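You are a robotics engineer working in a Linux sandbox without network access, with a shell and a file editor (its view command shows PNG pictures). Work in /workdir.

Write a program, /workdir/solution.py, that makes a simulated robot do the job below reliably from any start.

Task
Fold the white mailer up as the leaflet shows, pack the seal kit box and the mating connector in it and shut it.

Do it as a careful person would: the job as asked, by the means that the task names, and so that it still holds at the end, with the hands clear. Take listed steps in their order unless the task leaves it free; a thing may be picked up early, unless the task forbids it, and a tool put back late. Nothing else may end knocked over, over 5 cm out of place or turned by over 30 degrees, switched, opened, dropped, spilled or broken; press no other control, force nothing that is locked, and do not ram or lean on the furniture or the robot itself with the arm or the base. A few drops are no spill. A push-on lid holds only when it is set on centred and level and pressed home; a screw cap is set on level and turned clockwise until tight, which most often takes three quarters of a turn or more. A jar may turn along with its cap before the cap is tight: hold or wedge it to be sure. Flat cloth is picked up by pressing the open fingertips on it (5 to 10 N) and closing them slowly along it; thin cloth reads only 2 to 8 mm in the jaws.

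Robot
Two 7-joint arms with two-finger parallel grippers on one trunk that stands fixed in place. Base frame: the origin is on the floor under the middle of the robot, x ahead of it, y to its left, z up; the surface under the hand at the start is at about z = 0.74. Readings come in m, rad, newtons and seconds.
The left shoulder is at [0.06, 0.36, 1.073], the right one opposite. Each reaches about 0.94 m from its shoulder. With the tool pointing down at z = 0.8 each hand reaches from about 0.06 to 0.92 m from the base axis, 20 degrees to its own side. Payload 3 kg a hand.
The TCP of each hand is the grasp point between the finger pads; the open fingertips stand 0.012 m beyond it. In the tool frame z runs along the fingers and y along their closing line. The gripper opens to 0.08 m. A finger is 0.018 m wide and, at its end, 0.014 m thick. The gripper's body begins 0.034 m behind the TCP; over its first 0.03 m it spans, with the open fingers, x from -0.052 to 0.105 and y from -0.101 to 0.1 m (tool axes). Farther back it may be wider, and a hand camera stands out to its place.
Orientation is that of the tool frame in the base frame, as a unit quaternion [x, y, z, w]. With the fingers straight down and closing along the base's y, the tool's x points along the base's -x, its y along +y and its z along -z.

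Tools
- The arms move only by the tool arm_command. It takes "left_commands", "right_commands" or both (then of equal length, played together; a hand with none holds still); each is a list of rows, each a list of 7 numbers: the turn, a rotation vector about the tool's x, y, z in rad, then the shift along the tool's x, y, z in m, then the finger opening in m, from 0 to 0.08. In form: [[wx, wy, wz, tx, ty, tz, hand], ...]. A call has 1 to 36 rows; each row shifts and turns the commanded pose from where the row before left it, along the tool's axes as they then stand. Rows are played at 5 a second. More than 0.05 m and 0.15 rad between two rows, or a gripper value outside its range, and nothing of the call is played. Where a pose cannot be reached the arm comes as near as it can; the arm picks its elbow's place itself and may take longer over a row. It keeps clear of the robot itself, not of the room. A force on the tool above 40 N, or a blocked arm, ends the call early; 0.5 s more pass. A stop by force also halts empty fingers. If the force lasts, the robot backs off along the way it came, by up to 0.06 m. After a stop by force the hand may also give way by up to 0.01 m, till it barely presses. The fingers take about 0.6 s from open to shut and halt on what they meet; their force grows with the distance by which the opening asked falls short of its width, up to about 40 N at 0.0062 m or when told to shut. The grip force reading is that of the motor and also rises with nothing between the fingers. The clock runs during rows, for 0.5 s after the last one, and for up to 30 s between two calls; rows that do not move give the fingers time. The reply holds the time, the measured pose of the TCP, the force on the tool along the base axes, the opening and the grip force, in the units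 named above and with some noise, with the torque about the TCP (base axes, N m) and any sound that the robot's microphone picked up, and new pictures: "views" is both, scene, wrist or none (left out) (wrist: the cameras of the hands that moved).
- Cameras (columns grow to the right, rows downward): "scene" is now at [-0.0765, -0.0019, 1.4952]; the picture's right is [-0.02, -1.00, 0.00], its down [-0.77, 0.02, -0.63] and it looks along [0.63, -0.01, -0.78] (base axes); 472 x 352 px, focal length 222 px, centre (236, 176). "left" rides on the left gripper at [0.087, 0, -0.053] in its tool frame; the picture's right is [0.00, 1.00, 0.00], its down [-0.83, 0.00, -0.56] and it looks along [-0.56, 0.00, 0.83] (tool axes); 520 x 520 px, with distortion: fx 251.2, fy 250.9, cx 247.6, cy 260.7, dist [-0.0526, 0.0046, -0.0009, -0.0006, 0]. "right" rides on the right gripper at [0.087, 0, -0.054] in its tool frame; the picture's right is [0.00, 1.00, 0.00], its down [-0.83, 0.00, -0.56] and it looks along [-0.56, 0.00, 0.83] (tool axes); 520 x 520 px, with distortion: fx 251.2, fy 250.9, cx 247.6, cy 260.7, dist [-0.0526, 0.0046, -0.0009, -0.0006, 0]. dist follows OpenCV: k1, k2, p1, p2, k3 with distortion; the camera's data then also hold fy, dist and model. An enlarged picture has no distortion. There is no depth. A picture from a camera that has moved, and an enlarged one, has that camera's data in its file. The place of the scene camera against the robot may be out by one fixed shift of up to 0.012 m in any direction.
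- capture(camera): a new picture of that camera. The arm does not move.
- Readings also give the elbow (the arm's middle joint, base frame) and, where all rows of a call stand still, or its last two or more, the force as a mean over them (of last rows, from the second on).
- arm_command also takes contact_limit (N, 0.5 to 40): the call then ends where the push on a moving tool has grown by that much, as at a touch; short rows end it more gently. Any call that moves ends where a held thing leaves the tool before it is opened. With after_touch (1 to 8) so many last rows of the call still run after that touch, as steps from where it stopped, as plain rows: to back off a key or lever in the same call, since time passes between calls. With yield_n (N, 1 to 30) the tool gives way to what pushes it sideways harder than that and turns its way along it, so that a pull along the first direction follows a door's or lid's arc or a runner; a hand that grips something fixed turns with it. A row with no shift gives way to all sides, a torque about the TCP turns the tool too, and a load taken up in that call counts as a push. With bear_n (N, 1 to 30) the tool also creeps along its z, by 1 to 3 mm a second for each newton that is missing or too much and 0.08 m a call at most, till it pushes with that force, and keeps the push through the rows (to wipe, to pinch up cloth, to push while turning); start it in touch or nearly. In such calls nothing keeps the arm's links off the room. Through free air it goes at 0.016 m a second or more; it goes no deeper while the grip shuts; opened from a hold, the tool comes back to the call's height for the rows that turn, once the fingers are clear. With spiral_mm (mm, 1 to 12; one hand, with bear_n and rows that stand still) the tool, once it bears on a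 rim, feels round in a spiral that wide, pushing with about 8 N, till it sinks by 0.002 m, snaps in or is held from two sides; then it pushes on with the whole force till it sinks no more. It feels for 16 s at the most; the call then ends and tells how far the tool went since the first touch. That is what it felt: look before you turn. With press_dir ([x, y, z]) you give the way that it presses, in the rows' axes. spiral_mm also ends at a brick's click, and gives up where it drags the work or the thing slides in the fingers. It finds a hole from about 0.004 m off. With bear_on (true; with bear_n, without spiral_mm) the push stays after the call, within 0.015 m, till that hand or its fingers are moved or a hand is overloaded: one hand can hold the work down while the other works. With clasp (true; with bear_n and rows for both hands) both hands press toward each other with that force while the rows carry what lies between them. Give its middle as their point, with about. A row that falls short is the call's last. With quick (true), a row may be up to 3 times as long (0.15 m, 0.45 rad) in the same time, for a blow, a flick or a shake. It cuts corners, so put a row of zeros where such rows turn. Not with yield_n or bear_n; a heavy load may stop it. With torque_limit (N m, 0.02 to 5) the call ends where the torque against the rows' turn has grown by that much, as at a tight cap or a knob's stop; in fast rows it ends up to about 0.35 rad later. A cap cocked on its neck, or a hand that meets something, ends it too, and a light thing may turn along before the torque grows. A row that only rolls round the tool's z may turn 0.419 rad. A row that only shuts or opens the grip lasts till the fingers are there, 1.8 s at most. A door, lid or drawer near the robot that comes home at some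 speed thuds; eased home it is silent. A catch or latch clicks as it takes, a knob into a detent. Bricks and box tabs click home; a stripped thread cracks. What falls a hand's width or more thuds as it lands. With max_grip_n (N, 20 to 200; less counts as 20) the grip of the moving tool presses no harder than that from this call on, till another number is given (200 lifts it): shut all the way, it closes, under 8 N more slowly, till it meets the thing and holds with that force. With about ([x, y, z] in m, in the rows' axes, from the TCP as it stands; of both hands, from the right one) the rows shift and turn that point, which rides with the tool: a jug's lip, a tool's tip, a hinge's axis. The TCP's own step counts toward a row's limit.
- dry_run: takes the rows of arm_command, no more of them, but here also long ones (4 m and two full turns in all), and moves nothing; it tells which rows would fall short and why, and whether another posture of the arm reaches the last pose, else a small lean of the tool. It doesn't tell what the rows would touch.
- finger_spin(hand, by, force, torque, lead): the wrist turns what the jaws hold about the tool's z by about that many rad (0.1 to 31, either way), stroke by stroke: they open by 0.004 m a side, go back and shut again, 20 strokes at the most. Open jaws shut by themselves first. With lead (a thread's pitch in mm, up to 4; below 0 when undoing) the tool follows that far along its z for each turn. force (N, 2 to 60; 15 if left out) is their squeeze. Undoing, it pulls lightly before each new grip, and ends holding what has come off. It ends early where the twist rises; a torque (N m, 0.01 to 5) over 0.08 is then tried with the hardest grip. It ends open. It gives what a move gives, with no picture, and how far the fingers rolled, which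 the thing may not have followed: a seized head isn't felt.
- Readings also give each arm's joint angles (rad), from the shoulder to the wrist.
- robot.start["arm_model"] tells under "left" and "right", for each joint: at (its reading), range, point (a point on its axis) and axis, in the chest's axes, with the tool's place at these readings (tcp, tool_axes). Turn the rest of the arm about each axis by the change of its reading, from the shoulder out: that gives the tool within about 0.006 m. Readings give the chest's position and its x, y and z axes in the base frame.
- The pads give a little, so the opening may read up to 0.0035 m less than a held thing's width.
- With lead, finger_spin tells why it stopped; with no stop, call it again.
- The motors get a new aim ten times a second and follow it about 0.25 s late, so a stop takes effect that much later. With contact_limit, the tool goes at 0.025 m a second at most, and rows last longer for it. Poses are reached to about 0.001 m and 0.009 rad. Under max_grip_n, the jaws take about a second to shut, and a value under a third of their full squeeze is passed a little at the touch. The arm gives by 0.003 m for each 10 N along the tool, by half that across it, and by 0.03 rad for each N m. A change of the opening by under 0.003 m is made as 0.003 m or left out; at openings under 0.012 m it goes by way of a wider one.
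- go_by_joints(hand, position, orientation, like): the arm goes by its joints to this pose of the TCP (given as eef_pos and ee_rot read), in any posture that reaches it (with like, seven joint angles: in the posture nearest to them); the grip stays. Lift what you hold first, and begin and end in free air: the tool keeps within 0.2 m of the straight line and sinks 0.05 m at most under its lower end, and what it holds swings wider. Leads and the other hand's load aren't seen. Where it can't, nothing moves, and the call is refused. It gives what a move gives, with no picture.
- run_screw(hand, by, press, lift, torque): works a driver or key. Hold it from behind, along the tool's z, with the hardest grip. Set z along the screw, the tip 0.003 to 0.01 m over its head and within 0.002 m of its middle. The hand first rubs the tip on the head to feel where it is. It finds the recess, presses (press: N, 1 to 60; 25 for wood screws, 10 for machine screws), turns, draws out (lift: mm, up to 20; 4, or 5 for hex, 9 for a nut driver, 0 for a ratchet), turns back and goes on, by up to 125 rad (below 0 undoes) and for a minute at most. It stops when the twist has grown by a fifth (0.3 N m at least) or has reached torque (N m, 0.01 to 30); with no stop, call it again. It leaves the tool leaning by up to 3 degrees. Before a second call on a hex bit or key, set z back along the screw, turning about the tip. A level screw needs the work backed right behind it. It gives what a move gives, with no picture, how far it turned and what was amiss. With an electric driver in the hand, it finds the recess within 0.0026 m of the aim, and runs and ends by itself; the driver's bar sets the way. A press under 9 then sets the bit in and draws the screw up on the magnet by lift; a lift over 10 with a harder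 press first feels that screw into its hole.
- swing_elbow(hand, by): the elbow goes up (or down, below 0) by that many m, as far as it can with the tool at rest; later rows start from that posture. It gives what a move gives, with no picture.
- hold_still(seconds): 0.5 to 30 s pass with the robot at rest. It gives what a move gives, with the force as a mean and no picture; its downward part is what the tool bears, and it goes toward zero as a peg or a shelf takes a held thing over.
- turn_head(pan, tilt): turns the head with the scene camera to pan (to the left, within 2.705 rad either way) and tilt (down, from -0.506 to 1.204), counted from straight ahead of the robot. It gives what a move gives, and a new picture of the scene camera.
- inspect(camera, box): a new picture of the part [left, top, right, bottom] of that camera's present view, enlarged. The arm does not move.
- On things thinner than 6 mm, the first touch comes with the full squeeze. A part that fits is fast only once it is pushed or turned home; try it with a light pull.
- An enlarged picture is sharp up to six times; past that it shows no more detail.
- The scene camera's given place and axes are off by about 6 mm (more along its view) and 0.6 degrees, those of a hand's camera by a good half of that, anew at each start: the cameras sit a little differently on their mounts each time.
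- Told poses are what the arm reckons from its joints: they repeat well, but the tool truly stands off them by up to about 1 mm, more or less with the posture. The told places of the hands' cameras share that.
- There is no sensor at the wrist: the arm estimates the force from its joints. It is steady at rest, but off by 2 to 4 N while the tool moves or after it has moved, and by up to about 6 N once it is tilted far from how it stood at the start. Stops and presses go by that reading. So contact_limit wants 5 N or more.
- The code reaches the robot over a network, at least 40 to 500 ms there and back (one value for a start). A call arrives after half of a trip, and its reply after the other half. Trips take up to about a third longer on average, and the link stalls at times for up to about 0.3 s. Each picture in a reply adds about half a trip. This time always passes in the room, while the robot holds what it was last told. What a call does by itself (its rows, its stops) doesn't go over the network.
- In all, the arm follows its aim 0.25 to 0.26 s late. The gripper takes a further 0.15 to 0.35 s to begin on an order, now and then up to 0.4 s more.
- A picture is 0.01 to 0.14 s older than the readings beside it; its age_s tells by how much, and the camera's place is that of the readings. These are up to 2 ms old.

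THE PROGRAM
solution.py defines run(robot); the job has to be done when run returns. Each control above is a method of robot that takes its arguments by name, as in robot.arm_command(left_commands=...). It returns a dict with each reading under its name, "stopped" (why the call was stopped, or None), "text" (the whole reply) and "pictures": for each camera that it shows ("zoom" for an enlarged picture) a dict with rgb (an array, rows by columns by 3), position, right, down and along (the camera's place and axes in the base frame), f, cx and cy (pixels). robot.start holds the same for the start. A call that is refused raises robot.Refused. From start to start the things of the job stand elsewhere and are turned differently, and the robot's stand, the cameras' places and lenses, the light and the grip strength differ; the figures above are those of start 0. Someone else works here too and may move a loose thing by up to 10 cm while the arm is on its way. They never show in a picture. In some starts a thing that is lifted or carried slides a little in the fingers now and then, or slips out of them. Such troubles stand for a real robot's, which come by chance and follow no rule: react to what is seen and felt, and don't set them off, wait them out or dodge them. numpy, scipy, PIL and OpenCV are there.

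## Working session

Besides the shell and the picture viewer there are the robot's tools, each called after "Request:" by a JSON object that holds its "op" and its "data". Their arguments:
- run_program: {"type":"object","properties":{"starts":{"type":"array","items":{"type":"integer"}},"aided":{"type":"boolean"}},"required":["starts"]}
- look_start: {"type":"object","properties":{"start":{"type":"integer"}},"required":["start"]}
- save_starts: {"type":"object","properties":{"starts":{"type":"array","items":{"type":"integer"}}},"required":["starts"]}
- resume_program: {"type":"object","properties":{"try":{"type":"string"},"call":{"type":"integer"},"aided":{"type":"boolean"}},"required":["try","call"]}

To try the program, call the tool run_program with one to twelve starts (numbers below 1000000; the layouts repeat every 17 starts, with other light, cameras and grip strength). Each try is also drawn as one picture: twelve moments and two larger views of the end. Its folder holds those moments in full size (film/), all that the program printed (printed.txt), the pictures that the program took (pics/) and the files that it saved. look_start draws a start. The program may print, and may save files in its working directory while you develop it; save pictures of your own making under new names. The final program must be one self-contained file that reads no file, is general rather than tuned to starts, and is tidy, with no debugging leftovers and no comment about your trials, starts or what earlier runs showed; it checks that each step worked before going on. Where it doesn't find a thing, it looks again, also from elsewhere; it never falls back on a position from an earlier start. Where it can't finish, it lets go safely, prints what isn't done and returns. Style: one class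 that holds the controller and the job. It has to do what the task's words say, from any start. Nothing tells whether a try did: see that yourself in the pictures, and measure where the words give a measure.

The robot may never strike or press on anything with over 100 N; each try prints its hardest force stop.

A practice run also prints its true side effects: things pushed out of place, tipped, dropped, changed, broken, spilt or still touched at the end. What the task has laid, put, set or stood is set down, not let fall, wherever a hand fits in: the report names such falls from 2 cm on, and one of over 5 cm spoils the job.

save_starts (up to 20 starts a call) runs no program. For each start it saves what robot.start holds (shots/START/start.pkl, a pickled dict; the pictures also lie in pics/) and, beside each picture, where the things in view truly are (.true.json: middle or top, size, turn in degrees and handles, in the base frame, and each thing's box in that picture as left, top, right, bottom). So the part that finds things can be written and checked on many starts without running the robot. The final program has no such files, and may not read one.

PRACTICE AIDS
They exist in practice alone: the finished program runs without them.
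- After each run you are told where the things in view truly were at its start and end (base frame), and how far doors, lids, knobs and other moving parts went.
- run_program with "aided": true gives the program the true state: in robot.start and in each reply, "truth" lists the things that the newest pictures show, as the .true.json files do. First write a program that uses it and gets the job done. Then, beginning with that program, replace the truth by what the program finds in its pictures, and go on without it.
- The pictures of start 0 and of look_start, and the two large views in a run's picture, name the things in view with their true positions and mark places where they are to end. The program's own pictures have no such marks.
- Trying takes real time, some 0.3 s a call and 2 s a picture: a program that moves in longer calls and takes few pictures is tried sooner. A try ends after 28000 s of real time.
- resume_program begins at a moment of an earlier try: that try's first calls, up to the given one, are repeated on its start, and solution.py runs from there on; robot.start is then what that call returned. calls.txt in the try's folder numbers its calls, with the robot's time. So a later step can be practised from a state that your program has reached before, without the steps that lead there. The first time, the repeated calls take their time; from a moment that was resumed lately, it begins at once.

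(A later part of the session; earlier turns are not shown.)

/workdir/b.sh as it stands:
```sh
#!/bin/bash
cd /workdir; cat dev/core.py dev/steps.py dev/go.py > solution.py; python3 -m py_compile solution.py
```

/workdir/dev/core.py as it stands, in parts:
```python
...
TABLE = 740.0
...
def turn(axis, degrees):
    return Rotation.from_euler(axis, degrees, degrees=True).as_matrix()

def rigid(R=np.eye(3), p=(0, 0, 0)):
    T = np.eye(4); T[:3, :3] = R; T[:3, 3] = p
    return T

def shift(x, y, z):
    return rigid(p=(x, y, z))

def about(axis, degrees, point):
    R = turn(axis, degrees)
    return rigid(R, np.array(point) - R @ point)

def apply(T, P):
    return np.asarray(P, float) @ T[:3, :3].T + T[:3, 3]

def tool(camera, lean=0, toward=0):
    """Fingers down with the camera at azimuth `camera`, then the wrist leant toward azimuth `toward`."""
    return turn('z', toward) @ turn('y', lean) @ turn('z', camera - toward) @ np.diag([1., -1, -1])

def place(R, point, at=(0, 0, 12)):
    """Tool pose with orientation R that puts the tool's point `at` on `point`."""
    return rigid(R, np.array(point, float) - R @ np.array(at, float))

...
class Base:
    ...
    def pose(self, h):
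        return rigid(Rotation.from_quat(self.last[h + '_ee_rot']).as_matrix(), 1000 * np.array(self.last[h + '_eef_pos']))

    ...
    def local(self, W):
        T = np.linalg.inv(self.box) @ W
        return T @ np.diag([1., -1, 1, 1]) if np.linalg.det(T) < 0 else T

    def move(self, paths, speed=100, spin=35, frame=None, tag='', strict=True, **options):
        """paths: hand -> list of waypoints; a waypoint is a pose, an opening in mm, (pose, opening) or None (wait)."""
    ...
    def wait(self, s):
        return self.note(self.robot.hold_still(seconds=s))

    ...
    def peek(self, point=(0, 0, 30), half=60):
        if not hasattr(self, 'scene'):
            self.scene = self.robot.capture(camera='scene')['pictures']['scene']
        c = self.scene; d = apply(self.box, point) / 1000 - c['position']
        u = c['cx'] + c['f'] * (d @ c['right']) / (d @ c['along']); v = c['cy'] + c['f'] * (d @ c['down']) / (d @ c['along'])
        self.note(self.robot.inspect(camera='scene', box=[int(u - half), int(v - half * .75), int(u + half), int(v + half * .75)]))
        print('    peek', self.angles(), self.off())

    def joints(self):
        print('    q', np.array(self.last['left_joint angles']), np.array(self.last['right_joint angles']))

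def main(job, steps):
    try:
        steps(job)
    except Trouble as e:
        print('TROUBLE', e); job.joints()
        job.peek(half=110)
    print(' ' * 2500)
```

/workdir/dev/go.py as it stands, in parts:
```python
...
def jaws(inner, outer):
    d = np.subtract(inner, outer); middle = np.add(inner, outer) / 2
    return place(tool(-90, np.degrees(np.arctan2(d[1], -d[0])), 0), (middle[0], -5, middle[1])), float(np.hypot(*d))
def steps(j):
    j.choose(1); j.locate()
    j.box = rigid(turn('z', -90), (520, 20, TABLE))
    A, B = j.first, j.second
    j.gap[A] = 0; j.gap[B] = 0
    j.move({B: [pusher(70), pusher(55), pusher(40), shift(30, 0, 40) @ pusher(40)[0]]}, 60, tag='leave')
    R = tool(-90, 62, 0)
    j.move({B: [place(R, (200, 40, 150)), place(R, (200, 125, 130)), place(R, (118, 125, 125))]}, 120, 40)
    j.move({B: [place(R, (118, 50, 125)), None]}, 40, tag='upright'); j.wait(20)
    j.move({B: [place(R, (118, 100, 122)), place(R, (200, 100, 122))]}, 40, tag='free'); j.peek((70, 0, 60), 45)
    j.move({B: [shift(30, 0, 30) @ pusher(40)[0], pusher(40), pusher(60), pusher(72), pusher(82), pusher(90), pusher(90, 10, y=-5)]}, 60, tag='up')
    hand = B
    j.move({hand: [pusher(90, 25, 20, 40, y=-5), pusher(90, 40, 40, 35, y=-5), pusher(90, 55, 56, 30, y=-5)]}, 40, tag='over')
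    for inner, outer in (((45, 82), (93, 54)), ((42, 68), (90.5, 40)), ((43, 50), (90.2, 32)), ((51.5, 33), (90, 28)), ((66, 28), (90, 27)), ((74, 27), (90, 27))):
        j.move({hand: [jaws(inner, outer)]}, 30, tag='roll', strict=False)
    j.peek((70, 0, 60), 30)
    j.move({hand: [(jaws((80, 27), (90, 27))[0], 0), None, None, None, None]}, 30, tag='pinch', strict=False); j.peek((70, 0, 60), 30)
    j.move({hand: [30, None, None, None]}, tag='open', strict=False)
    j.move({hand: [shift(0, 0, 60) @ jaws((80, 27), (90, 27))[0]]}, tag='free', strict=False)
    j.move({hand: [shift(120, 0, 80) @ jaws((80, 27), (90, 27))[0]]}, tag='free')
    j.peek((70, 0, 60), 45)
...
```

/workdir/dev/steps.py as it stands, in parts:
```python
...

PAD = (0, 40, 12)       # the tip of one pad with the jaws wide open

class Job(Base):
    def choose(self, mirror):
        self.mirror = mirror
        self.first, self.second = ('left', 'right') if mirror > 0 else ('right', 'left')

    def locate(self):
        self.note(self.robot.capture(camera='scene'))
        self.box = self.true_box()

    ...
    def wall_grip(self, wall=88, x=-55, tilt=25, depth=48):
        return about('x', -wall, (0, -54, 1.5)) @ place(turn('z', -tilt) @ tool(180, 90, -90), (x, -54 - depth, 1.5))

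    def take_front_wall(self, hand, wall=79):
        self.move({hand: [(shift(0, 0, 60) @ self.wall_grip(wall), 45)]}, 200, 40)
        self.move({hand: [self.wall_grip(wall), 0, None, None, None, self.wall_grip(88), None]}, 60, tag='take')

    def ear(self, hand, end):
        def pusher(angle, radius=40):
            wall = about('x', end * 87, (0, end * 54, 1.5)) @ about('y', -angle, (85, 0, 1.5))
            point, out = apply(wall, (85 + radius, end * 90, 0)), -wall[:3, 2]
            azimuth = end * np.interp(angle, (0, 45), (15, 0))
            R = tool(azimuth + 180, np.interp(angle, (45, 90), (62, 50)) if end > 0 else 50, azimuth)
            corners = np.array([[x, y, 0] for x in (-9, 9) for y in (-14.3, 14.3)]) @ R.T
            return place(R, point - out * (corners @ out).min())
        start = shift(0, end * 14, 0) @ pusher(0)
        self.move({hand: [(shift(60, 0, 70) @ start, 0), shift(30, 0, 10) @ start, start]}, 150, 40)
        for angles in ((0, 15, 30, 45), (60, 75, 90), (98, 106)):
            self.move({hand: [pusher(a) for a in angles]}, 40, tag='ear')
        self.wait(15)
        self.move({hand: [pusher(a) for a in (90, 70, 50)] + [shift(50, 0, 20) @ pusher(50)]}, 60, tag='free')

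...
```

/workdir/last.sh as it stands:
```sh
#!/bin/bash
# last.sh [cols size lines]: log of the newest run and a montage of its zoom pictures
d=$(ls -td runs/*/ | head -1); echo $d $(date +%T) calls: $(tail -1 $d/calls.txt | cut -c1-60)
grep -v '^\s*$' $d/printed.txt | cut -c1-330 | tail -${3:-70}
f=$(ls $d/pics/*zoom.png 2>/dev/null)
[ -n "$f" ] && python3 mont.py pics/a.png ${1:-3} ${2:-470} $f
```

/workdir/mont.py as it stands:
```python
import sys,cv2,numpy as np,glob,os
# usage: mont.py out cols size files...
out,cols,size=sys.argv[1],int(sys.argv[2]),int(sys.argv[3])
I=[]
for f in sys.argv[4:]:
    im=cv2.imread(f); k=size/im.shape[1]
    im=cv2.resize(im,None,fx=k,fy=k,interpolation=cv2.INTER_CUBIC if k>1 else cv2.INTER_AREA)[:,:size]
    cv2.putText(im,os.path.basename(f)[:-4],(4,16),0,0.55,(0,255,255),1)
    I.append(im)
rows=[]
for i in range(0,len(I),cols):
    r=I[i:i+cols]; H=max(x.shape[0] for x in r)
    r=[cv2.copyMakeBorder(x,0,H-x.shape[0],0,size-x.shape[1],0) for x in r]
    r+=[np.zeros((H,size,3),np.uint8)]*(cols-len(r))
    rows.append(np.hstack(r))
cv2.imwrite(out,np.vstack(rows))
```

```bash
cd /workdir && tail -12 runs/036_start12/calls.txt | paste - - - && python3 - <<'E'
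s=open('dev/go.py').read()
i=s.index("def steps(j):")
s=s[:i]+'''def steps(j):
    j.choose(1); j.locate()
    j.box = rigid(turn('z', -90), (520, 20, TABLE))
    A, B = j.first, j.second
    j.gap[A] = 0; j.gap[B] = 16
    hand = B
    j.move({hand: [jaws((79.7, 27), (90, 27)), None, None]}, 30, tag='10', strict=False); j.peek((80, 0, 60), 20)
    for z in (24, 22, 20, 18, 16):
        j.move({hand: [jaws((79.7, z), (90, z)), None, None]}, 30, tag='z%d' % z, strict=False)
    j.peek((80, 0, 60), 20)
    j.move({hand: [30, None, None, None]}, tag='open', strict=False)
    j.move({hand: [shift(0, 0, 60) @ jaws((80, 27), (90, 27))[0]]}, tag='free', strict=False)
    j.move({hand: [shift(120, 0, 80) @ jaws((80, 27), (90, 27))[0]]}, tag='free')
    j.peek((70, 0, 60), 45)
def run(robot): main(Job(robot), steps)
'''
open('dev/go.py','w').write(s)
E
./b.sh
```

```text
98 355.5 s arm_command	99 356.8 s arm_command	100 357.9 s arm_command
101 359.5 s arm_command	102 361.1 s arm_command	103 361.3 s inspect
104 363.1 s arm_command	105 363.3 s inspect	106 365.3 s arm_command
107 366.6 s arm_command	108 368.7 s arm_command	109 368.9 s inspect
```

Request:
{"op": "resume_program", "data": {"try": "036_start12", "call": 102, "aided": true}}

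```text
start 12: the program ran to its end; ended at 377 s after 14 calls; force stops 0; side effects: spares box front is still touched; picture: runs/037_start12/film.png
truly, at the start (base frame, m): white mailer middle [0.43, -0.058, 0.741], turned -157.0 degrees; seal kit box middle [0.468, 0.414, 0.749], turned -141.0 degrees; white mailer inside top [0.432, -0.062, 0.743], turned -157.0 degrees; mating connector middle [0.389, -0.343, 0.75], turned 89.0 degrees; white mailer left lid wing middle [0.591, -0.176, 0.741], turned to 0.0 degrees (shut 90.0, open 0.0); white mailer tuck flap middle [0.53, -0.29, 0.741], turned to -0.0 degrees (shut 90.0, open 0.0); white mailer lid middle [0.498, -0.216, 0.741], turned to -0.0 degrees (shut 90.0, open 0.0); white mailer left front ear middle [0.497, 0.063, 0.741], turned to -0.0 degrees (shut 90.0, open 0.0); white mailer left back ear middle [0.564, -0.094, 0.741], turned to 0.0 degrees (shut 90.0, open 0.0); white mailer left inner wall middle [0.607, 0.018, 0.741], turned to 0.0 degrees (shut 90.0, open 0.0); white mailer back wall middle [0.465, -0.138, 0.741], turned to -0.0 degrees (shut 90.0, open 0.0); white mailer left wall top middle [0.575, 0.004, 0.741], turned to 0.0 degrees (shut 90.0, open 0.0); white mailer right lid wing middle [0.406, -0.256, 0.741], turned to 0.0 degrees (shut 90.0, open 0.0); white mailer left outer wall middle [0.542, -0.011, 0.741], turned to -0.0 degrees (shut 90.0, open 0.0); white mailer front wall middle [0.396, 0.021, 0.741], turned to 0.0 degrees (shut 90.0, open 0.0); white mailer right back ear middle [0.364, -0.18, 0.741], turned to 0.0 degrees (shut 90.0, open 0.0)
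truly, at the end (base frame, m): white mailer middle [0.52, 0.02, 0.742], turned -90.0 degrees; seal kit box middle [0.468, 0.414, 0.749], turned -141.0 degrees; white mailer inside top [0.524, 0.02, 0.743], turned -90.0 degrees; mating connector middle [0.389, -0.343, 0.75], turned 89.0 degrees; white mailer left front ear middle [0.464, 0.129, 0.773], turned to -1.1 degrees (shut 90.0, open 0.0); white mailer front wall middle [0.465, 0.02, 0.774], turned to 88.0 degrees (shut 90.0, open 0.0); white mailer right wall top middle [0.52, -0.11, 0.795], turned to 35.9 degrees (shut 90.0, open 0.0); white mailer left outer wall middle [0.52, 0.141, 0.742], turned to 0.5 degrees (shut 90.0, open 0.0); white mailer right inner wall middle [0.52, -0.08, 0.811], turned to 70.6 degrees (shut 90.0, open 0.0); white mailer left back ear middle [0.58, 0.129, 0.772], turned to -1.2 degrees (shut 90.0, open 0.0); white mailer right lid wing middle [0.595, -0.081, 0.857], turned to 1.4 degrees (shut 90.0, open 0.0); white mailer right outer wall middle [0.52, -0.089, 0.767], turned to 50.6 degrees (shut 90.0, open 0.0); white mailer back wall middle [0.58, 0.02, 0.774], turned to 79.0 degrees (shut 90.0, open 0.0); white mailer right front ear middle [0.489, -0.067, 0.773], turned to 84.8 degrees (shut 90.0, open 0.0); white mailer right back ear middle [0.557, -0.068, 0.777], turned to 82.4 degrees (shut 90.0, open 0.0); white mailer left lid wing middle [0.596, 0.121, 0.857], turned to 0.2 degrees (shut 90.0, open 0.0)
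truly, parts that move: white mailer left lid wing turns from 90 (shut) to 0 (open) degrees: 0 at the start, 0 to 0.2 on the way, 0.2 at the end; white mailer tuck flap turns from 90 (shut) to 0 (open) degrees: -0 at the start, -0 to 1.3 on the way, 1.3 at the end; white mailer lid turns from 90 (shut) to 0 (open) degrees: -0 at the start, -0 to 1.4 on the way, 0.7 at the end; white mailer left front ear turns from 90 (shut) to 0 (open) degrees: -0 at the start, -1.1 to -0 on the way, -1.1 at the end; white mailer left back ear turns from 90 (shut) to 0 (open) degrees: 0 at the start, -1.2 to 0 on the way, -1.2 at the end; white mailer left inner wall turns from 90 (shut) to 0 (open) degrees: 0 at the start, 0 to 0.2 on the way, 0.2 at the end; white mailer back wall turns from 90 (shut) to 0 (open) degrees: -0 at the start, -0 to 89.2 on the way, 79 at the end; white mailer left wall top turns from 90 (shut) to 0 (open) degrees: 0 at the start, -0.2 to 0 on the way, -0.2 at the end
```

```bash
cd /workdir && ./last.sh 3 400
```

```text
runs/037_start12/ 18:03:09 calls: 116 376.8 s inspect
[363] 10 r: e=[-0.7 -0.5  0.2] F=[-2 -1  3] g=11.6 | bw=79.1 fw=88.0 rbe=89.9 rfe=89.8 riw=120.0 row=90.3 rwt=55.6 off(0,0,0)
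    peek bw=79.2 fw=88.0 rbe=89.9 rfe=89.9 riw=120.4 row=90.3 rwt=55.4 off(0,0,0)
[365] z24 r: e=[-0.8 -0.3  1.3] F=[-3 -2  6] g=11.5 | bw=79.5 fw=88.0 rbe=89.9 rfe=89.9 riw=121.1 row=90.4 rwt=54.6 off(0,0,0)
[366] z22 r: e=[-0.8 -0.2  3.2] F=[-1 -3 10] g=11.5 | bw=79.8 fw=88.0 rbe=89.9 rfe=89.9 riw=120.7 row=90.3 rwt=55.3 off(0,0,0)
[368] z20 r: e=[-0.9  0.   5. ] F=[ 0 -5 15] g=11.6 | bw=79.9 fw=87.9 rbe=89.9 rfe=89.8 riw=119.7 row=90.3 rwt=56.4 off(0,0,0)
[369] z18 r: e=[-0.9  0.2  6.8] F=[ 1 -4 19] g=11.8 | bw=80.2 fw=87.9 rbe=89.8 rfe=89.7 riw=118.2 row=90.2 rwt=58.0 off(0,0,0)
[370] z16 r: e=[-0.8  0.3  8.7] F=[ 1 -3 22] g=12.0 | bw=80.5 fw=87.8 rbe=89.6 rfe=89.5 riw=114.6 row=90.0 rwt=61.8 off(0,0,0)
    peek bw=80.5 fw=87.8 rbe=89.5 rfe=89.5 riw=114.2 row=90.0 rwt=62.3 off(0,0,0)
[373] open r: e=[-0.9  0.3  9.2] F=[-1  1  0] g=30.4 | bw=80.8 fw=88.1 rbe=89.3 rfe=89.4 riw=107.4 row=89.3 rwt=57.4 off(0,0,0)
[374] free r: e=[ 0.5 -0.2 -1.4] F=[-1  0 -1] g=30.4 | bw=79.9 fw=88.1 rbe=82.5 rfe=85.0 riw=70.6 row=51.5 rwt=35.9 off(-0,0,0)
[377] free r: e=[ 0.   0.1 -0.3] F=[0 0 0] g=30.4 | bw=79.0 fw=88.0 rbe=82.4 rfe=84.8 riw=70.6 row=50.6 rwt=35.9 off(-0,0,0)
    peek bw=79.0 fw=88.0 rbe=82.4 rfe=84.8 riw=70.6 row=50.6 rwt=35.9 off(0,0,0)
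```

```bash
cd /workdir && tail -14 runs/037_start12/calls.txt | paste - - - - && python3 - <<'E'
s=open('dev/go.py').read()
i=s.index("def steps(j):")
s=s[:i]+'''def steps(j):
    j.choose(1); j.locate()
    j.box = rigid(turn('z', -90), (520, 20, TABLE))
    A, B = j.first, j.second
    j.gap[A] = 0; j.gap[B] = 16
    hand = B
    def say(): print('      z=%.1f grip=%.0f' % (j.local(j.pose(hand))[2, 3] - 12, j.last[hand + '_grip_force']))
    j.move({hand: [jaws((74, 25), (90, 25)), None]}, 30, tag='at', strict=False); say()
    for k in range(4):
        j.move({hand: [36, None, None, None, None]}, 30, tag='open', strict=False, bear_n=20); say()
        j.move({hand: [10, None, None, None, None]}, 30, tag='close', strict=False, bear_n=20); say()
    j.peek((80, 0, 60), 20)
    j.aim[hand] = j.pose(hand)
    j.move({hand: [30, None, None, None]}, tag='open', strict=False)
    j.move({hand: [shift(0, 0, 60) @ jaws((80, 27), (90, 27))[0]]}, tag='free', strict=False)
    j.move({hand: [shift(120, 0, 80) @ jaws((80, 27), (90, 27))[0]]}, tag='free')
    j.peek((70, 0, 60), 45)
def run(robot): main(Job(robot), steps)
'''
open('dev/go.py','w').write(s)
E
./b.sh
```

```text
103 361.3 s capture	104 363.2 s arm_command	105 363.4 s capture	106 363.7 s inspect
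107 365.1 s arm_command	108 366.4 s arm_command	109 367.7 s arm_command	110 369.0 s arm_command
111 370.3 s arm_command	112 370.5 s inspect	113 373.0 s arm_command	114 374.5 s arm_command
115 376.6 s arm_command	116 376.8 s inspect		
```

Request:
{"op": "resume_program", "data": {"try": "036_start12", "call": 102, "aided": true}}

```text
start 12: the program ran to its end; ended at 387 s after 16 calls; force stops 0; side effects: spares box front is still touched; picture: runs/038_start12/film.png
truly, at the start (base frame, m): white mailer middle [0.43, -0.058, 0.741], turned -157.0 degrees; seal kit box middle [0.468, 0.414, 0.749], turned -141.0 degrees; white mailer inside top [0.432, -0.062, 0.743], turned -157.0 degrees; mating connector middle [0.389, -0.343, 0.75], turned 89.0 degrees; white mailer left lid wing middle [0.591, -0.176, 0.741], turned to 0.0 degrees (shut 90.0, open 0.0); white mailer tuck flap middle [0.53, -0.29, 0.741], turned to -0.0 degrees (shut 90.0, open 0.0); white mailer lid middle [0.498, -0.216, 0.741], turned to -0.0 degrees (shut 90.0, open 0.0); white mailer left front ear middle [0.497, 0.063, 0.741], turned to -0.0 degrees (shut 90.0, open 0.0); white mailer left back ear middle [0.564, -0.094, 0.741], turned to 0.0 degrees (shut 90.0, open 0.0); white mailer left inner wall middle [0.607, 0.018, 0.741], turned to 0.0 degrees (shut 90.0, open 0.0); white mailer back wall middle [0.465, -0.138, 0.741], turned to -0.0 degrees (shut 90.0, open 0.0); white mailer left wall top middle [0.575, 0.004, 0.741], turned to 0.0 degrees (shut 90.0, open 0.0); white mailer right lid wing middle [0.406, -0.256, 0.741], turned to 0.0 degrees (shut 90.0, open 0.0); white mailer left outer wall middle [0.542, -0.011, 0.741], turned to -0.0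 degrees (shut 90.0, open 0.0); white mailer front wall middle [0.396, 0.021, 0.741], turned to 0.0 degrees (shut 90.0, open 0.0); white mailer right back ear middle [0.364, -0.18, 0.741], turned to 0.0 degrees (shut 90.0, open 0.0)
truly, at the end (base frame, m): white mailer middle [0.52, 0.02, 0.742], turned -90.0 degrees; seal kit box middle [0.468, 0.414, 0.749], turned -141.0 degrees; white mailer inside top [0.524, 0.02, 0.743], turned -90.0 degrees; mating connector middle [0.389, -0.343, 0.75], turned 89.0 degrees; white mailer left front ear middle [0.464, 0.129, 0.773], turned to -1.1 degrees (shut 90.0, open 0.0); white mailer front wall middle [0.465, 0.02, 0.774], turned to 88.0 degrees (shut 90.0, open 0.0); white mailer right wall top middle [0.52, -0.109, 0.795], turned to 40.1 degrees (shut 90.0, open 0.0); white mailer left outer wall middle [0.52, 0.141, 0.742], turned to 0.5 degrees (shut 90.0, open 0.0); white mailer right inner wall middle [0.52, -0.081, 0.813], turned to 62.7 degrees (shut 90.0, open 0.0); white mailer right outer wall middle [0.52, -0.089, 0.767], turned to 50.5 degrees (shut 90.0, open 0.0); white mailer left back ear middle [0.58, 0.129, 0.772], turned to -1.2 degrees (shut 90.0, open 0.0); white mailer right lid wing middle [0.595, -0.081, 0.857], turned to 1.4 degrees (shut 90.0, open 0.0); white mailer back wall middle [0.58, 0.02, 0.774], turned to 79.2 degrees (shut 90.0, open 0.0); white mailer right front ear middle [0.489, -0.067, 0.773], turned to 84.8 degrees (shut 90.0, open 0.0); white mailer right back ear middle [0.557, -0.068, 0.776], turned to 82.4 degrees (shut 90.0, open 0.0); white mailer left lid wing middle [0.595, 0.121, 0.857], turned to 0.2 degrees (shut 90.0, open 0.0)
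truly, parts that move: white mailer left lid wing turns from 90 (shut) to 0 (open) degrees: 0 at the start, 0 to 0.2 on the way, 0.2 at the end; white mailer tuck flap turns from 90 (shut) to 0 (open) degrees: -0 at the start, -0 to -0 on the way, -0 at the end; white mailer lid turns from 90 (shut) to 0 (open) degrees: -0 at the start, -0 to 0.7 on the way, 0.7 at the end; white mailer left front ear turns from 90 (shut) to 0 (open) degrees: -0 at the start, -1.1 to -0 on the way, -1.1 at the end; white mailer left back ear turns from 90 (shut) to 0 (open) degrees: 0 at the start, -1.2 to 0 on the way, -1.2 at the end; white mailer left inner wall turns from 90 (shut) to 0 (open) degrees: 0 at the start, 0 to 0 on the way, 0 at the end; white mailer back wall turns from 90 (shut) to 0 (open) degrees: -0 at the start, -0 to 81.6 on the way, 79.2 at the end; white mailer left wall top turns from 90 (shut) to 0 (open) degrees: 0 at the start, 0 to 0 on the way, 0 at the end
```

```bash
cd /workdir && ./last.sh 3 400
```

```text
runs/038_start12/ 18:13:17 calls: 118 386.9 s inspect
[362] at r: e=[-0.  -0.1  0.8] F=[-2 -1  4] g=16.7 | bw=78.8 fw=88.1 rbe=89.4 rfe=89.5 riw=112.4 row=89.6 rwt=57.4 off(0,0,0)
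      z=25.8 grip=2
[365] open r: e=[-0.9  0.4 -0.7] F=[ 0 -4 18] g=36.0 | bw=79.1 fw=87.9 rbe=91.1 rfe=89.5 riw=94.6 row=89.6 rwt=64.2 off(0,0,0)
      z=24.3 grip=0
[367] close r: e=[ 1.1  0.7 -0.7] F=[ 3 -6 23] g=13.2 | bw=79.7 fw=87.9 rbe=89.9 rfe=89.5 riw=110.3 row=89.7 rwt=64.3 off(0,0,0)
      z=24.3 grip=16
[369] open r: e=[-0.3  0.8 -1.2] F=[ 2 -5 20] g=36.0 | bw=80.3 fw=87.9 rbe=93.3 rfe=90.2 riw=90.2 row=90.4 rwt=70.1 off(-0,0,0)
      z=23.8 grip=1
[371] close r: e=[ 0.9  1.  -1.1] F=[ 2 -4 18] g=13.4 | bw=80.8 fw=87.8 rbe=89.7 rfe=89.5 riw=103.9 row=89.5 rwt=70.8 off(-0,0,0)
      z=23.9 grip=14
[374] open r: e=[ 0.   1.3 -1.4] F=[ 2 -6 21] g=36.2 | bw=81.2 fw=87.8 rbe=91.6 rfe=89.8 riw=104.4 row=90.2 rwt=70.3 off(-1,0,0)
      z=23.6 grip=0
[376] close r: e=[ 1.1  1.2 -1.2] F=[ 2 -2 18] g=13.0 | bw=81.4 fw=87.8 rbe=89.6 rfe=89.5 riw=104.3 row=89.6 rwt=70.6 off(-1,0,0)
      z=23.8 grip=15
[378] open r: e=[ 0.7  1.2 -1.3] F=[ 2 -2 21] g=36.0 | bw=81.5 fw=87.9 rbe=90.0 rfe=89.5 riw=104.0 row=89.7 rwt=71.0 off(-1,0,0)
      z=23.7 grip=0
[380] close r: e=[ 0.9  1.2 -1.2] F=[ 2 -3 19] g=13.0 | bw=81.6 fw=87.9 rbe=90.1 rfe=89.5 riw=104.7 row=89.8 rwt=70.3 off(-1,0,0)
      z=23.8 grip=12
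    peek bw=81.6 fw=87.9 rbe=90.1 rfe=89.5 riw=104.7 row=89.8 rwt=70.3 off(-1,0,0)
[383] open r: e=[ 0.5 -0.1  0.7] F=[-2  0  1] g=30.6 | bw=81.6 fw=88.0 rbe=89.3 rfe=89.4 riw=99.8 row=89.0 rwt=64.5 off(0,0,0)
[385] free r: e=[-0.3 -0.6 -8.5] F=[ 1 -1 -2] g=30.4 | bw=80.4 fw=88.1 rbe=82.6 rfe=86.5 riw=65.7 row=62.7 rwt=41.4 off(-0,0,0)
[387] free r: e=[-1.  -1.6 -7.2] F=[-1 -1  0] g=30.5 | bw=79.3 fw=88.0 rbe=82.4 rfe=84.8 riw=62.7 row=50.6 rwt=40.1 off(-0,0,0)
    peek bw=79.2 fw=88.0 rbe=82.4 rfe=84.8 riw=62.7 row=50.5 rwt=40.1 off(0,0,0)
```

```bash
cd /workdir && tail -8 runs/038_start12/calls.txt | paste - - - - && python3 - <<'E'
s=open('dev/go.py').read()
i=s.index("    j.move({hand: [jaws((74, 25)"); k=s.index("    j.peek((80, 0, 60), 20)")
s=s[:i]+'''    for g in (7, 0, 11, 0, 11):
        j.move({hand: [g, None, None, None, None, None, None]}, 30, tag='gap %d' % g, strict=False, bear_n=20); say()
'''+s[k:]
s=s.replace("j.gap[B] = 16","j.gap[B] = 10")
open('dev/go.py','w').write(s)
E
./b.sh
```

```text
111 377.7 s arm_command	112 379.8 s arm_command	113 380.0 s capture	114 380.3 s inspect
115 383.1 s arm_command	116 384.6 s arm_command	117 386.7 s arm_command	118 386.9 s inspect
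```

Request:
{"op": "resume_program", "data": {"try": "038_start12", "call": 112, "aided": true}}

```text
start 12: the program ran to its end; ended at 398 s after 12 calls; force stops 0; side effects: spares box front is still touched; picture: runs/039_start12/film.png
truly, at the start (base frame, m): white mailer middle [0.43, -0.058, 0.741], turned -157.0 degrees; seal kit box middle [0.468, 0.414, 0.749], turned -141.0 degrees; white mailer inside top [0.432, -0.062, 0.743], turned -157.0 degrees; mating connector middle [0.389, -0.343, 0.75], turned 89.0 degrees; white mailer left lid wing middle [0.591, -0.176, 0.741], turned to 0.0 degrees (shut 90.0, open 0.0); white mailer tuck flap middle [0.53, -0.29, 0.741], turned to -0.0 degrees (shut 90.0, open 0.0); white mailer lid middle [0.498, -0.216, 0.741], turned to -0.0 degrees (shut 90.0, open 0.0); white mailer left front ear middle [0.497, 0.063, 0.741], turned to -0.0 degrees (shut 90.0, open 0.0); white mailer left back ear middle [0.564, -0.094, 0.741], turned to 0.0 degrees (shut 90.0, open 0.0); white mailer left inner wall middle [0.607, 0.018, 0.741], turned to 0.0 degrees (shut 90.0, open 0.0); white mailer back wall middle [0.465, -0.138, 0.741], turned to -0.0 degrees (shut 90.0, open 0.0); white mailer left wall top middle [0.575, 0.004, 0.741], turned to 0.0 degrees (shut 90.0, open 0.0); white mailer right lid wing middle [0.406, -0.256, 0.741], turned to 0.0 degrees (shut 90.0, open 0.0); white mailer left outer wall middle [0.542, -0.011, 0.741], turned to -0.0 degrees (shut 90.0, open 0.0); white mailer front wall middle [0.396, 0.021, 0.741], turned to 0.0 degrees (shut 90.0, open 0.0); white mailer right back ear middle [0.364, -0.18, 0.741], turned to 0.0 degrees (shut 90.0, open 0.0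)
truly, at the end (base frame, m): white mailer middle [0.52, 0.02, 0.742], turned -90.0 degrees; seal kit box middle [0.468, 0.414, 0.749], turned -141.0 degrees; white mailer inside top [0.524, 0.02, 0.743], turned -90.0 degrees; mating connector middle [0.389, -0.343, 0.75], turned 89.0 degrees; white mailer left front ear middle [0.464, 0.129, 0.773], turned to -1.1 degrees (shut 90.0, open 0.0); white mailer front wall middle [0.465, 0.02, 0.774], turned to 88.3 degrees (shut 90.0, open 0.0); white mailer left outer wall middle [0.52, 0.141, 0.742], turned to 0.5 degrees (shut 90.0, open 0.0); white mailer right lid wing middle [0.577, -0.081, 0.859], turned to 1.4 degrees (shut 90.0, open 0.0); white mailer left back ear middle [0.575, 0.129, 0.773], turned to -1.2 degrees (shut 90.0, open 0.0); white mailer right wall top middle [0.52, -0.065, 0.807], turned to 88.4 degrees (shut 90.0, open 0.0); white mailer back wall middle [0.575, 0.02, 0.774], turned to 87.9 degrees (shut 90.0, open 0.0); white mailer left lid wing middle [0.577, 0.121, 0.859], turned to 0.2 degrees (shut 90.0, open 0.0); white mailer right outer wall middle [0.52, -0.068, 0.774], turned to 89.6 degrees (shut 90.0, open 0.0); white mailer lid middle [0.577, 0.02, 0.859], turned to 0.6 degrees (shut 90.0, open 0.0); white mailer right front ear middle [0.489, -0.065, 0.773], turned to 89.5 degrees (shut 90.0, open 0.0); white mailer right inner wall middle [0.52, -0.061, 0.775], turned to 90.9 degrees (shut 90.0, open 0.0)
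truly, parts that move: white mailer left lid wing turns from 90 (shut) to 0 (open) degrees: 0 at the start, 0 to 0.2 on the way, 0.2 at the end; white mailer tuck flap turns from 90 (shut) to 0 (open) degrees: -0 at the start, -0 to -0 on the way, -0 at the end; white mailer lid turns from 90 (shut) to 0 (open) degrees: -0 at the start, -0 to 0.7 on the way, 0.6 at the end; white mailer left front ear turns from 90 (shut) to 0 (open) degrees: -0 at the start, -1.1 to -0 on the way, -1.1 at the end; white mailer left back ear turns from 90 (shut) to 0 (open) degrees: 0 at the start, -1.2 to 0 on the way, -1.2 at the end; white mailer left inner wall turns from 90 (shut) to 0 (open) degrees: 0 at the start, 0 to 0 on the way, 0 at the end; white mailer back wall turns from 90 (shut) to 0 (open) degrees: -0 at the start, -0 to 87.9 on the way, 87.9 at the end; white mailer left wall top turns from 90 (shut) to 0 (open) degrees: 0 at the start, 0 to 0 on the way, 0 at the end
```

```bash
cd /workdir && ./last.sh 2 500
```

```text
runs/039_start12/ 18:18:49 calls: 124 398.0 s inspect
[383] gap 7 r: e=[ 0.8 -0.1  0. ] F=[ 5 -2 20] g=10.9 | bw=81.6 fw=87.8 rbe=89.9 rfe=89.5 riw=108.2 row=89.8 rwt=69.5 off(-1,0,0)
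      z=23.8 grip=19
[385] gap 0 r: e=[ 1.2 -0.2 -0.1] F=[ 5  0 20] g=9.2 | bw=81.9 fw=87.9 rbe=89.9 rfe=89.8 riw=110.0 row=90.3 rwt=70.0 off(-1,0,0)
      z=23.7 grip=40
[387] gap 11 r: e=[ 0.1 -0.  -0.8] F=[ 2 -1 18] g=11.3 | bw=82.4 fw=87.9 rbe=89.9 rfe=89.9 riw=100.7 row=90.4 rwt=78.6 off(-1,0,0)
      z=23.0 grip=0
[389] gap 0 r: e=[ 0.9  0.1 -1.1] F=[ 5 -2 17] g=9.4 | bw=83.9 fw=88.0 rbe=89.9 rfe=89.8 riw=99.9 row=90.3 rwt=80.5 off(-1,0,0) heard: click, click
      z=22.7 grip=41
[391] gap 11 r: e=[ 0.1  0.3 -2.3] F=[ 3 -2 21] g=11.4 | bw=86.7 fw=88.0 rbe=90.0 rfe=90.0 riw=90.8 row=90.4 rwt=89.6 off(-1,0,0)
      z=21.5 grip=0
    peek bw=86.7 fw=88.0 rbe=90.0 rfe=90.0 riw=90.8 row=90.4 rwt=89.6 off(-1,0,0)
[394] open r: e=[-0.  -0.1  0.3] F=[0 0 0] g=29.6 | bw=87.8 fw=88.2 rbe=89.5 rfe=89.5 riw=90.9 row=89.6 rwt=88.4 off(-0,0,0)
[396] free r: e=[-1.1 -1.1 -7.9] F=[ 0  0 -1] g=29.6 | bw=87.8 fw=88.2 rbe=89.5 rfe=89.5 riw=90.9 row=89.6 rwt=88.4 off(-0,0,0)
[398] free r: e=[-1.6 -2.  -6.4] F=[ 0 -1 -1] g=29.6 | bw=87.8 fw=88.3 rbe=89.5 rfe=89.5 riw=90.9 row=89.6 rwt=88.4 off(-0,0,0)
    peek bw=87.8 fw=88.3 rfe=89.5 riw=90.9 row=89.6 rwt=88.4 off(0,0,0)
```

```bash
cd /workdir && python3 - <<'E'
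s=open('dev/steps.py').read()
i=s.index("    def ear(self")
s=s[:i]+'''    def ear_pusher(self, R, end, wall, angle, height, radius=40):
        """Shut fingers, turned as R, touching the outside of an ear that is folded by `angle`."""
        ear = about('x', end * wall, (0, end * 54, 1.5)) @ about('y', -angle, (85, 0, 1.5))
        out = -ear[:3, 2]
        reach = (TIP @ R.T @ out).min()
        return place(R, apply(ear, (85 + radius, end * (54 + height), 0)) - out * reach)

    def ears(self, hand, wall):
        def low(angle):
            azimuth = np.interp(angle, (0, 45), (15, 0))
            return self.ear_pusher(tool(azimuth + 180, np.interp(angle, (45, 90), (62, 50)), azimuth), 1, 87, angle, 36)
        def back(angle):
            return self.ear_pusher(tool(-90, 25, -70), 1, wall, angle, 24)
        def front(angle):
            return self.ear_pusher(tool(-90, 20, 0), -1, 87, angle, 30)
        start = shift(0, 16, 0) @ low(0)
        self.move({hand: [(shift(60, 0, 70) @ start, 0), shift(30, 0, 10) @ start, start]}, 150, 40)
        self.move({hand: [low(a) for a in (0, 15, 30, 45, 60, 75, 90, 98, 106)]}, 50, tag='ear')
        self.move({hand: [low(a) for a in (90, 70, 50)] + [shift(50, 0, 20) @ low(50), shift(30, -30, 60) @ back(30), back(30)]}, 80, tag='free')
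        self.move({hand: [back(a) for a in np.linspace(45, 150, 10)] + [None]}, 50, tag='crease'); self.peek((50, 0, 40), 45)
        self.wait(15)
        self.move({hand: [back(a) for a in (135, 115, 95, 75)] + [shift(10, 0, 70) @ back(75), shift(0, -12, 70) @ front(0), shift(0, -12, 0) @ front(0)]}, 80, tag='free')
        self.move({hand: [front(a) for a in np.linspace(0, 152, 14)] + [None]}, 50, tag='crease'); self.peek((50, 0, 40), 45)
        self.wait(15)
        self.move({hand: [front(a) for a in (135, 115, 95, 75)] + [shift(40, 0, 70) @ front(75)]}, 80, tag='free')

    def raise_back_wall(self, hand):
        R = tool(180, 62, 0)
        self.move({hand: [place(R, (175, 40, 150)), place(R, (175, 125, 125)), place(R, (116, 125, 120))]}, 120, 40)
        self.move({hand: [place(R, (116, 58, 125)), None]}, 40, tag='upright')
        self.move({hand: [place(R, (116, 100, 122)), place(R, (175, 100, 122))]}, 40, tag='free')

    def side_wall(self, holder, hand):
        def pusher(fold, over=0, gap=0, lean=45, radius=112, roll=90):
            panel = about('y', -fold, (88.2, 0, 1.5)) @ about('y', -over, (155, 0, 1.5))
            reach = gap / 2 + 14.3
            corner = (9, 0, 12) if roll == 0 else (0, reach, 12) if roll == 90 else (9, reach, 12)
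            return place(tool(180 + roll, lean, 0), apply(panel, (88.2 + radius, -8, 0)), corner), gap
        def jaws(inner, outer):
            d = np.subtract(inner, outer); middle = np.add(inner, outer) / 2
            return place(tool(-90, np.degrees(np.arctan2(d[1], -d[0])), 0), (middle[0], -8, middle[1])), float(np.hypot(*d))
        under = pusher(8, lean=47, radius=120, roll=0)[0]
        self.move({holder: [about('y', -5, (-100, 0, 0)) @ self.wall_grip()], hand: [(shift(35, 0, 60) @ under, 0), shift(35, 0, 5) @ under]}, 120, 40)
        self.move({hand: [shift(25, 0, 0) @ under, under]}, 40, tag='under'); self.peek((100, 0, 40), 60)
        self.move({holder: [self.wall_grip()], hand: [pusher(20, radius=116, roll=0)]}, 40, tag='down')
        self.move({hand: [pusher(30, roll=0), pusher(40, roll=0), pusher(50, roll=30), pusher(60, roll=60), pusher(72), pusher(82), pusher(90), pusher(90, 10)]}, 60, tag='up')
        self.move({hand: [pusher(90, 25, 20, 40), pusher(90, 40, 40, 35), pusher(90, 55, 56, 30)]}, 40, tag='over')
        roll = (((45, 82), (93, 54)), ((42, 68), (90.5, 40)), ((43, 50), (90.2, 32)), ((51.5, 33), (90, 28)), ((66, 28), (90, 27)), ((74, 27), (90, 27)), ((79, 25), (90, 25)))
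        self.move({hand: [jaws(*r) for r in roll]}, 30, tag='roll', strict=False)
        clicks = 0
        for gap in (0, 11, 0, 11, 36, 0, 11, 0, 11, 36, 0, 11, 0, 11):
            r = self.move({hand: [gap] + [None] * 6}, tag='seat %d' % gap, strict=False, bear_n=20)
            print('      z=%.1f' % (self.local(self.pose(hand))[2, 3] - 12))
            clicks += r['text'].count('click')
            if clicks >= 2 and gap: break
        self.move({hand: [30, None, None, None]}, strict=False)
        self.aim[hand] = self.pose(hand)
        self.move({hand: [shift(0, 0, 70) @ self.local(self.aim[hand])]}, strict=False)
        self.aim[hand] = self.pose(hand)
        self.peek((70, 0, 60), 45)
'''
s=s.replace("PAD = (0, 40, 12)","TIP = np.array([[x, y, 0] for x in (-9, 9) for y in (-14.3, 14.3)])\nPAD = (0, 40, 12)")
open('dev/steps.py','w').write(s)
E
cat > dev/go.py <<'E'
def steps(j):
    j.choose(1); j.locate()
    j.box = rigid(turn('z', -90), (520, 20, TABLE))
    j.gap['left'] = 0
    j.move({'left': [j.wall_grip(), 40, None, None, shift(0, 0, 60) @ j.wall_grip(), shift(-120, 0, 100) @ j.wall_grip()]}, 120, tag='let go')
    j.choose(-1); j.box = j.box @ np.diag([-1., 1, 1, 1])
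    A, B = j.first, j.second
    j.take_front_wall(A, 88); j.joints()
    j.ears(B, 88); j.joints()
    j.side_wall(A, B); j.joints()
    j.move({B: [shift(120, 0, 30) @ j.local(j.aim[B])]})
    j.peek((0, 0, 80), 70)
def run(robot): main(Job(robot), steps)
E
./b.sh
```

```text
(no output)
```

Request:
{"op": "resume_program", "data": {"try": "039_start12", "call": 124, "aided": true}}

```text
start 12: the program ran to its end; ended at 527 s after 40 calls; force stops 0; side effects: spares box front is still touched; picture: runs/040_start12/film.png
truly, at the start (base frame, m): white mailer middle [0.43, -0.058, 0.741], turned -157.0 degrees; seal kit box middle [0.468, 0.414, 0.749], turned -141.0 degrees; white mailer inside top [0.432, -0.062, 0.743], turned -157.0 degrees; mating connector middle [0.389, -0.343, 0.75], turned 89.0 degrees; white mailer left lid wing middle [0.591, -0.176, 0.741], turned to 0.0 degrees (shut 90.0, open 0.0); white mailer tuck flap middle [0.53, -0.29, 0.741], turned to -0.0 degrees (shut 90.0, open 0.0); white mailer lid middle [0.498, -0.216, 0.741], turned to -0.0 degrees (shut 90.0, open 0.0); white mailer left front ear middle [0.497, 0.063, 0.741], turned to -0.0 degrees (shut 90.0, open 0.0); white mailer left back ear middle [0.564, -0.094, 0.741], turned to 0.0 degrees (shut 90.0, open 0.0); white mailer left inner wall middle [0.607, 0.018, 0.741], turned to 0.0 degrees (shut 90.0, open 0.0); white mailer back wall middle [0.465, -0.138, 0.741], turned to -0.0 degrees (shut 90.0, open 0.0); white mailer left wall top middle [0.575, 0.004, 0.741], turned to 0.0 degrees (shut 90.0, open 0.0); white mailer right lid wing middle [0.406, -0.256, 0.741], turned to 0.0 degrees (shut 90.0, open 0.0); white mailer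 left outer wall middle [0.542, -0.011, 0.741], turned to -0.0 degrees (shut 90.0, open 0.0); white mailer front wall middle [0.396, 0.021, 0.741], turned to 0.0 degrees (shut 90.0, open 0.0); white mailer right back ear middle [0.364, -0.18, 0.741], turned to 0.0 degrees (shut 90.0, open 0.0)
truly, at the end (base frame, m): white mailer middle [0.521, 0.02, 0.743], turned -90.0 degrees; seal kit box middle [0.468, 0.414, 0.749], turned -141.0 degrees; white mailer inside top [0.525, 0.02, 0.744], turned -90.0 degrees; mating connector middle [0.389, -0.343, 0.75], turned 89.0 degrees; white mailer right wall top middle [0.52, -0.065, 0.808], turned to 88.2 degrees (shut 90.0, open 0.0); white mailer right inner wall middle [0.521, -0.061, 0.776], turned to 91.1 degrees (shut 90.0, open 0.0); white mailer front wall middle [0.466, 0.02, 0.774], turned to 88.6 degrees (shut 90.0, open 0.0); white mailer right outer wall middle [0.521, -0.068, 0.776], turned to 89.6 degrees (shut 90.0, open 0.0); white mailer right back ear middle [0.551, -0.065, 0.775], turned to 89.5 degrees (shut 90.0, open 0.0); white mailer back wall middle [0.575, 0.021, 0.776], turned to 89.0 degrees (shut 90.0, open 0.0); white mailer left lid wing middle [0.552, 0.104, 0.861], turned to 74.2 degrees (shut 90.0, open 0.0); white mailer right lid wing middle [0.576, -0.08, 0.861], turned to 1.3 degrees (shut 90.0, open 0.0); white mailer left wall top middle [0.519, 0.106, 0.807], turned to 89.2 degrees (shut 90.0, open 0.0); white mailer lid middle [0.576, 0.021, 0.861], turned to -1.1 degrees (shut 90.0, open 0.0); white mailer left outer wall middle [0.52, 0.109, 0.775], turned to 89.6 degrees (shut 90.0, open 0.0); white mailer left front ear middle [0.489, 0.105, 0.774], turned to 89.5 degrees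 (shut 90.0, open 0.0)
truly, parts that move: white mailer left lid wing turns from 90 (shut) to 0 (open) degrees: 0 at the start, 0 to 166.8 on the way, 74.2 at the end; white mailer tuck flap turns from 90 (shut) to 0 (open) degrees: -0 at the start, -0 to 1.3 on the way, 1.3 at the end; white mailer lid turns from 90 (shut) to 0 (open) degrees: -0 at the start, -1.4 to 0.7 on the way, -1.1 at the end; white mailer left front ear turns from 90 (shut) to 0 (open) degrees: -0 at the start, -1.1 to 150.7 on the way, 89.5 at the end; white mailer left back ear turns from 90 (shut) to 0 (open) degrees: 0 at the start, -1.2 to 142.9 on the way, 89.5 at the end; white mailer left inner wall turns from 90 (shut) to 0 (open) degrees: 0 at the start, 0 to 107.7 on the way, 90.1 at the end; white mailer back wall turns from 90 (shut) to 0 (open) degrees: -0 at the start, -0 to 89.6 on the way, 89 at the end; white mailer left wall top turns from 90 (shut) to 0 (open) degrees: 0 at the start, -0.2 to 93.9 on the way, 89.2 at the end
```

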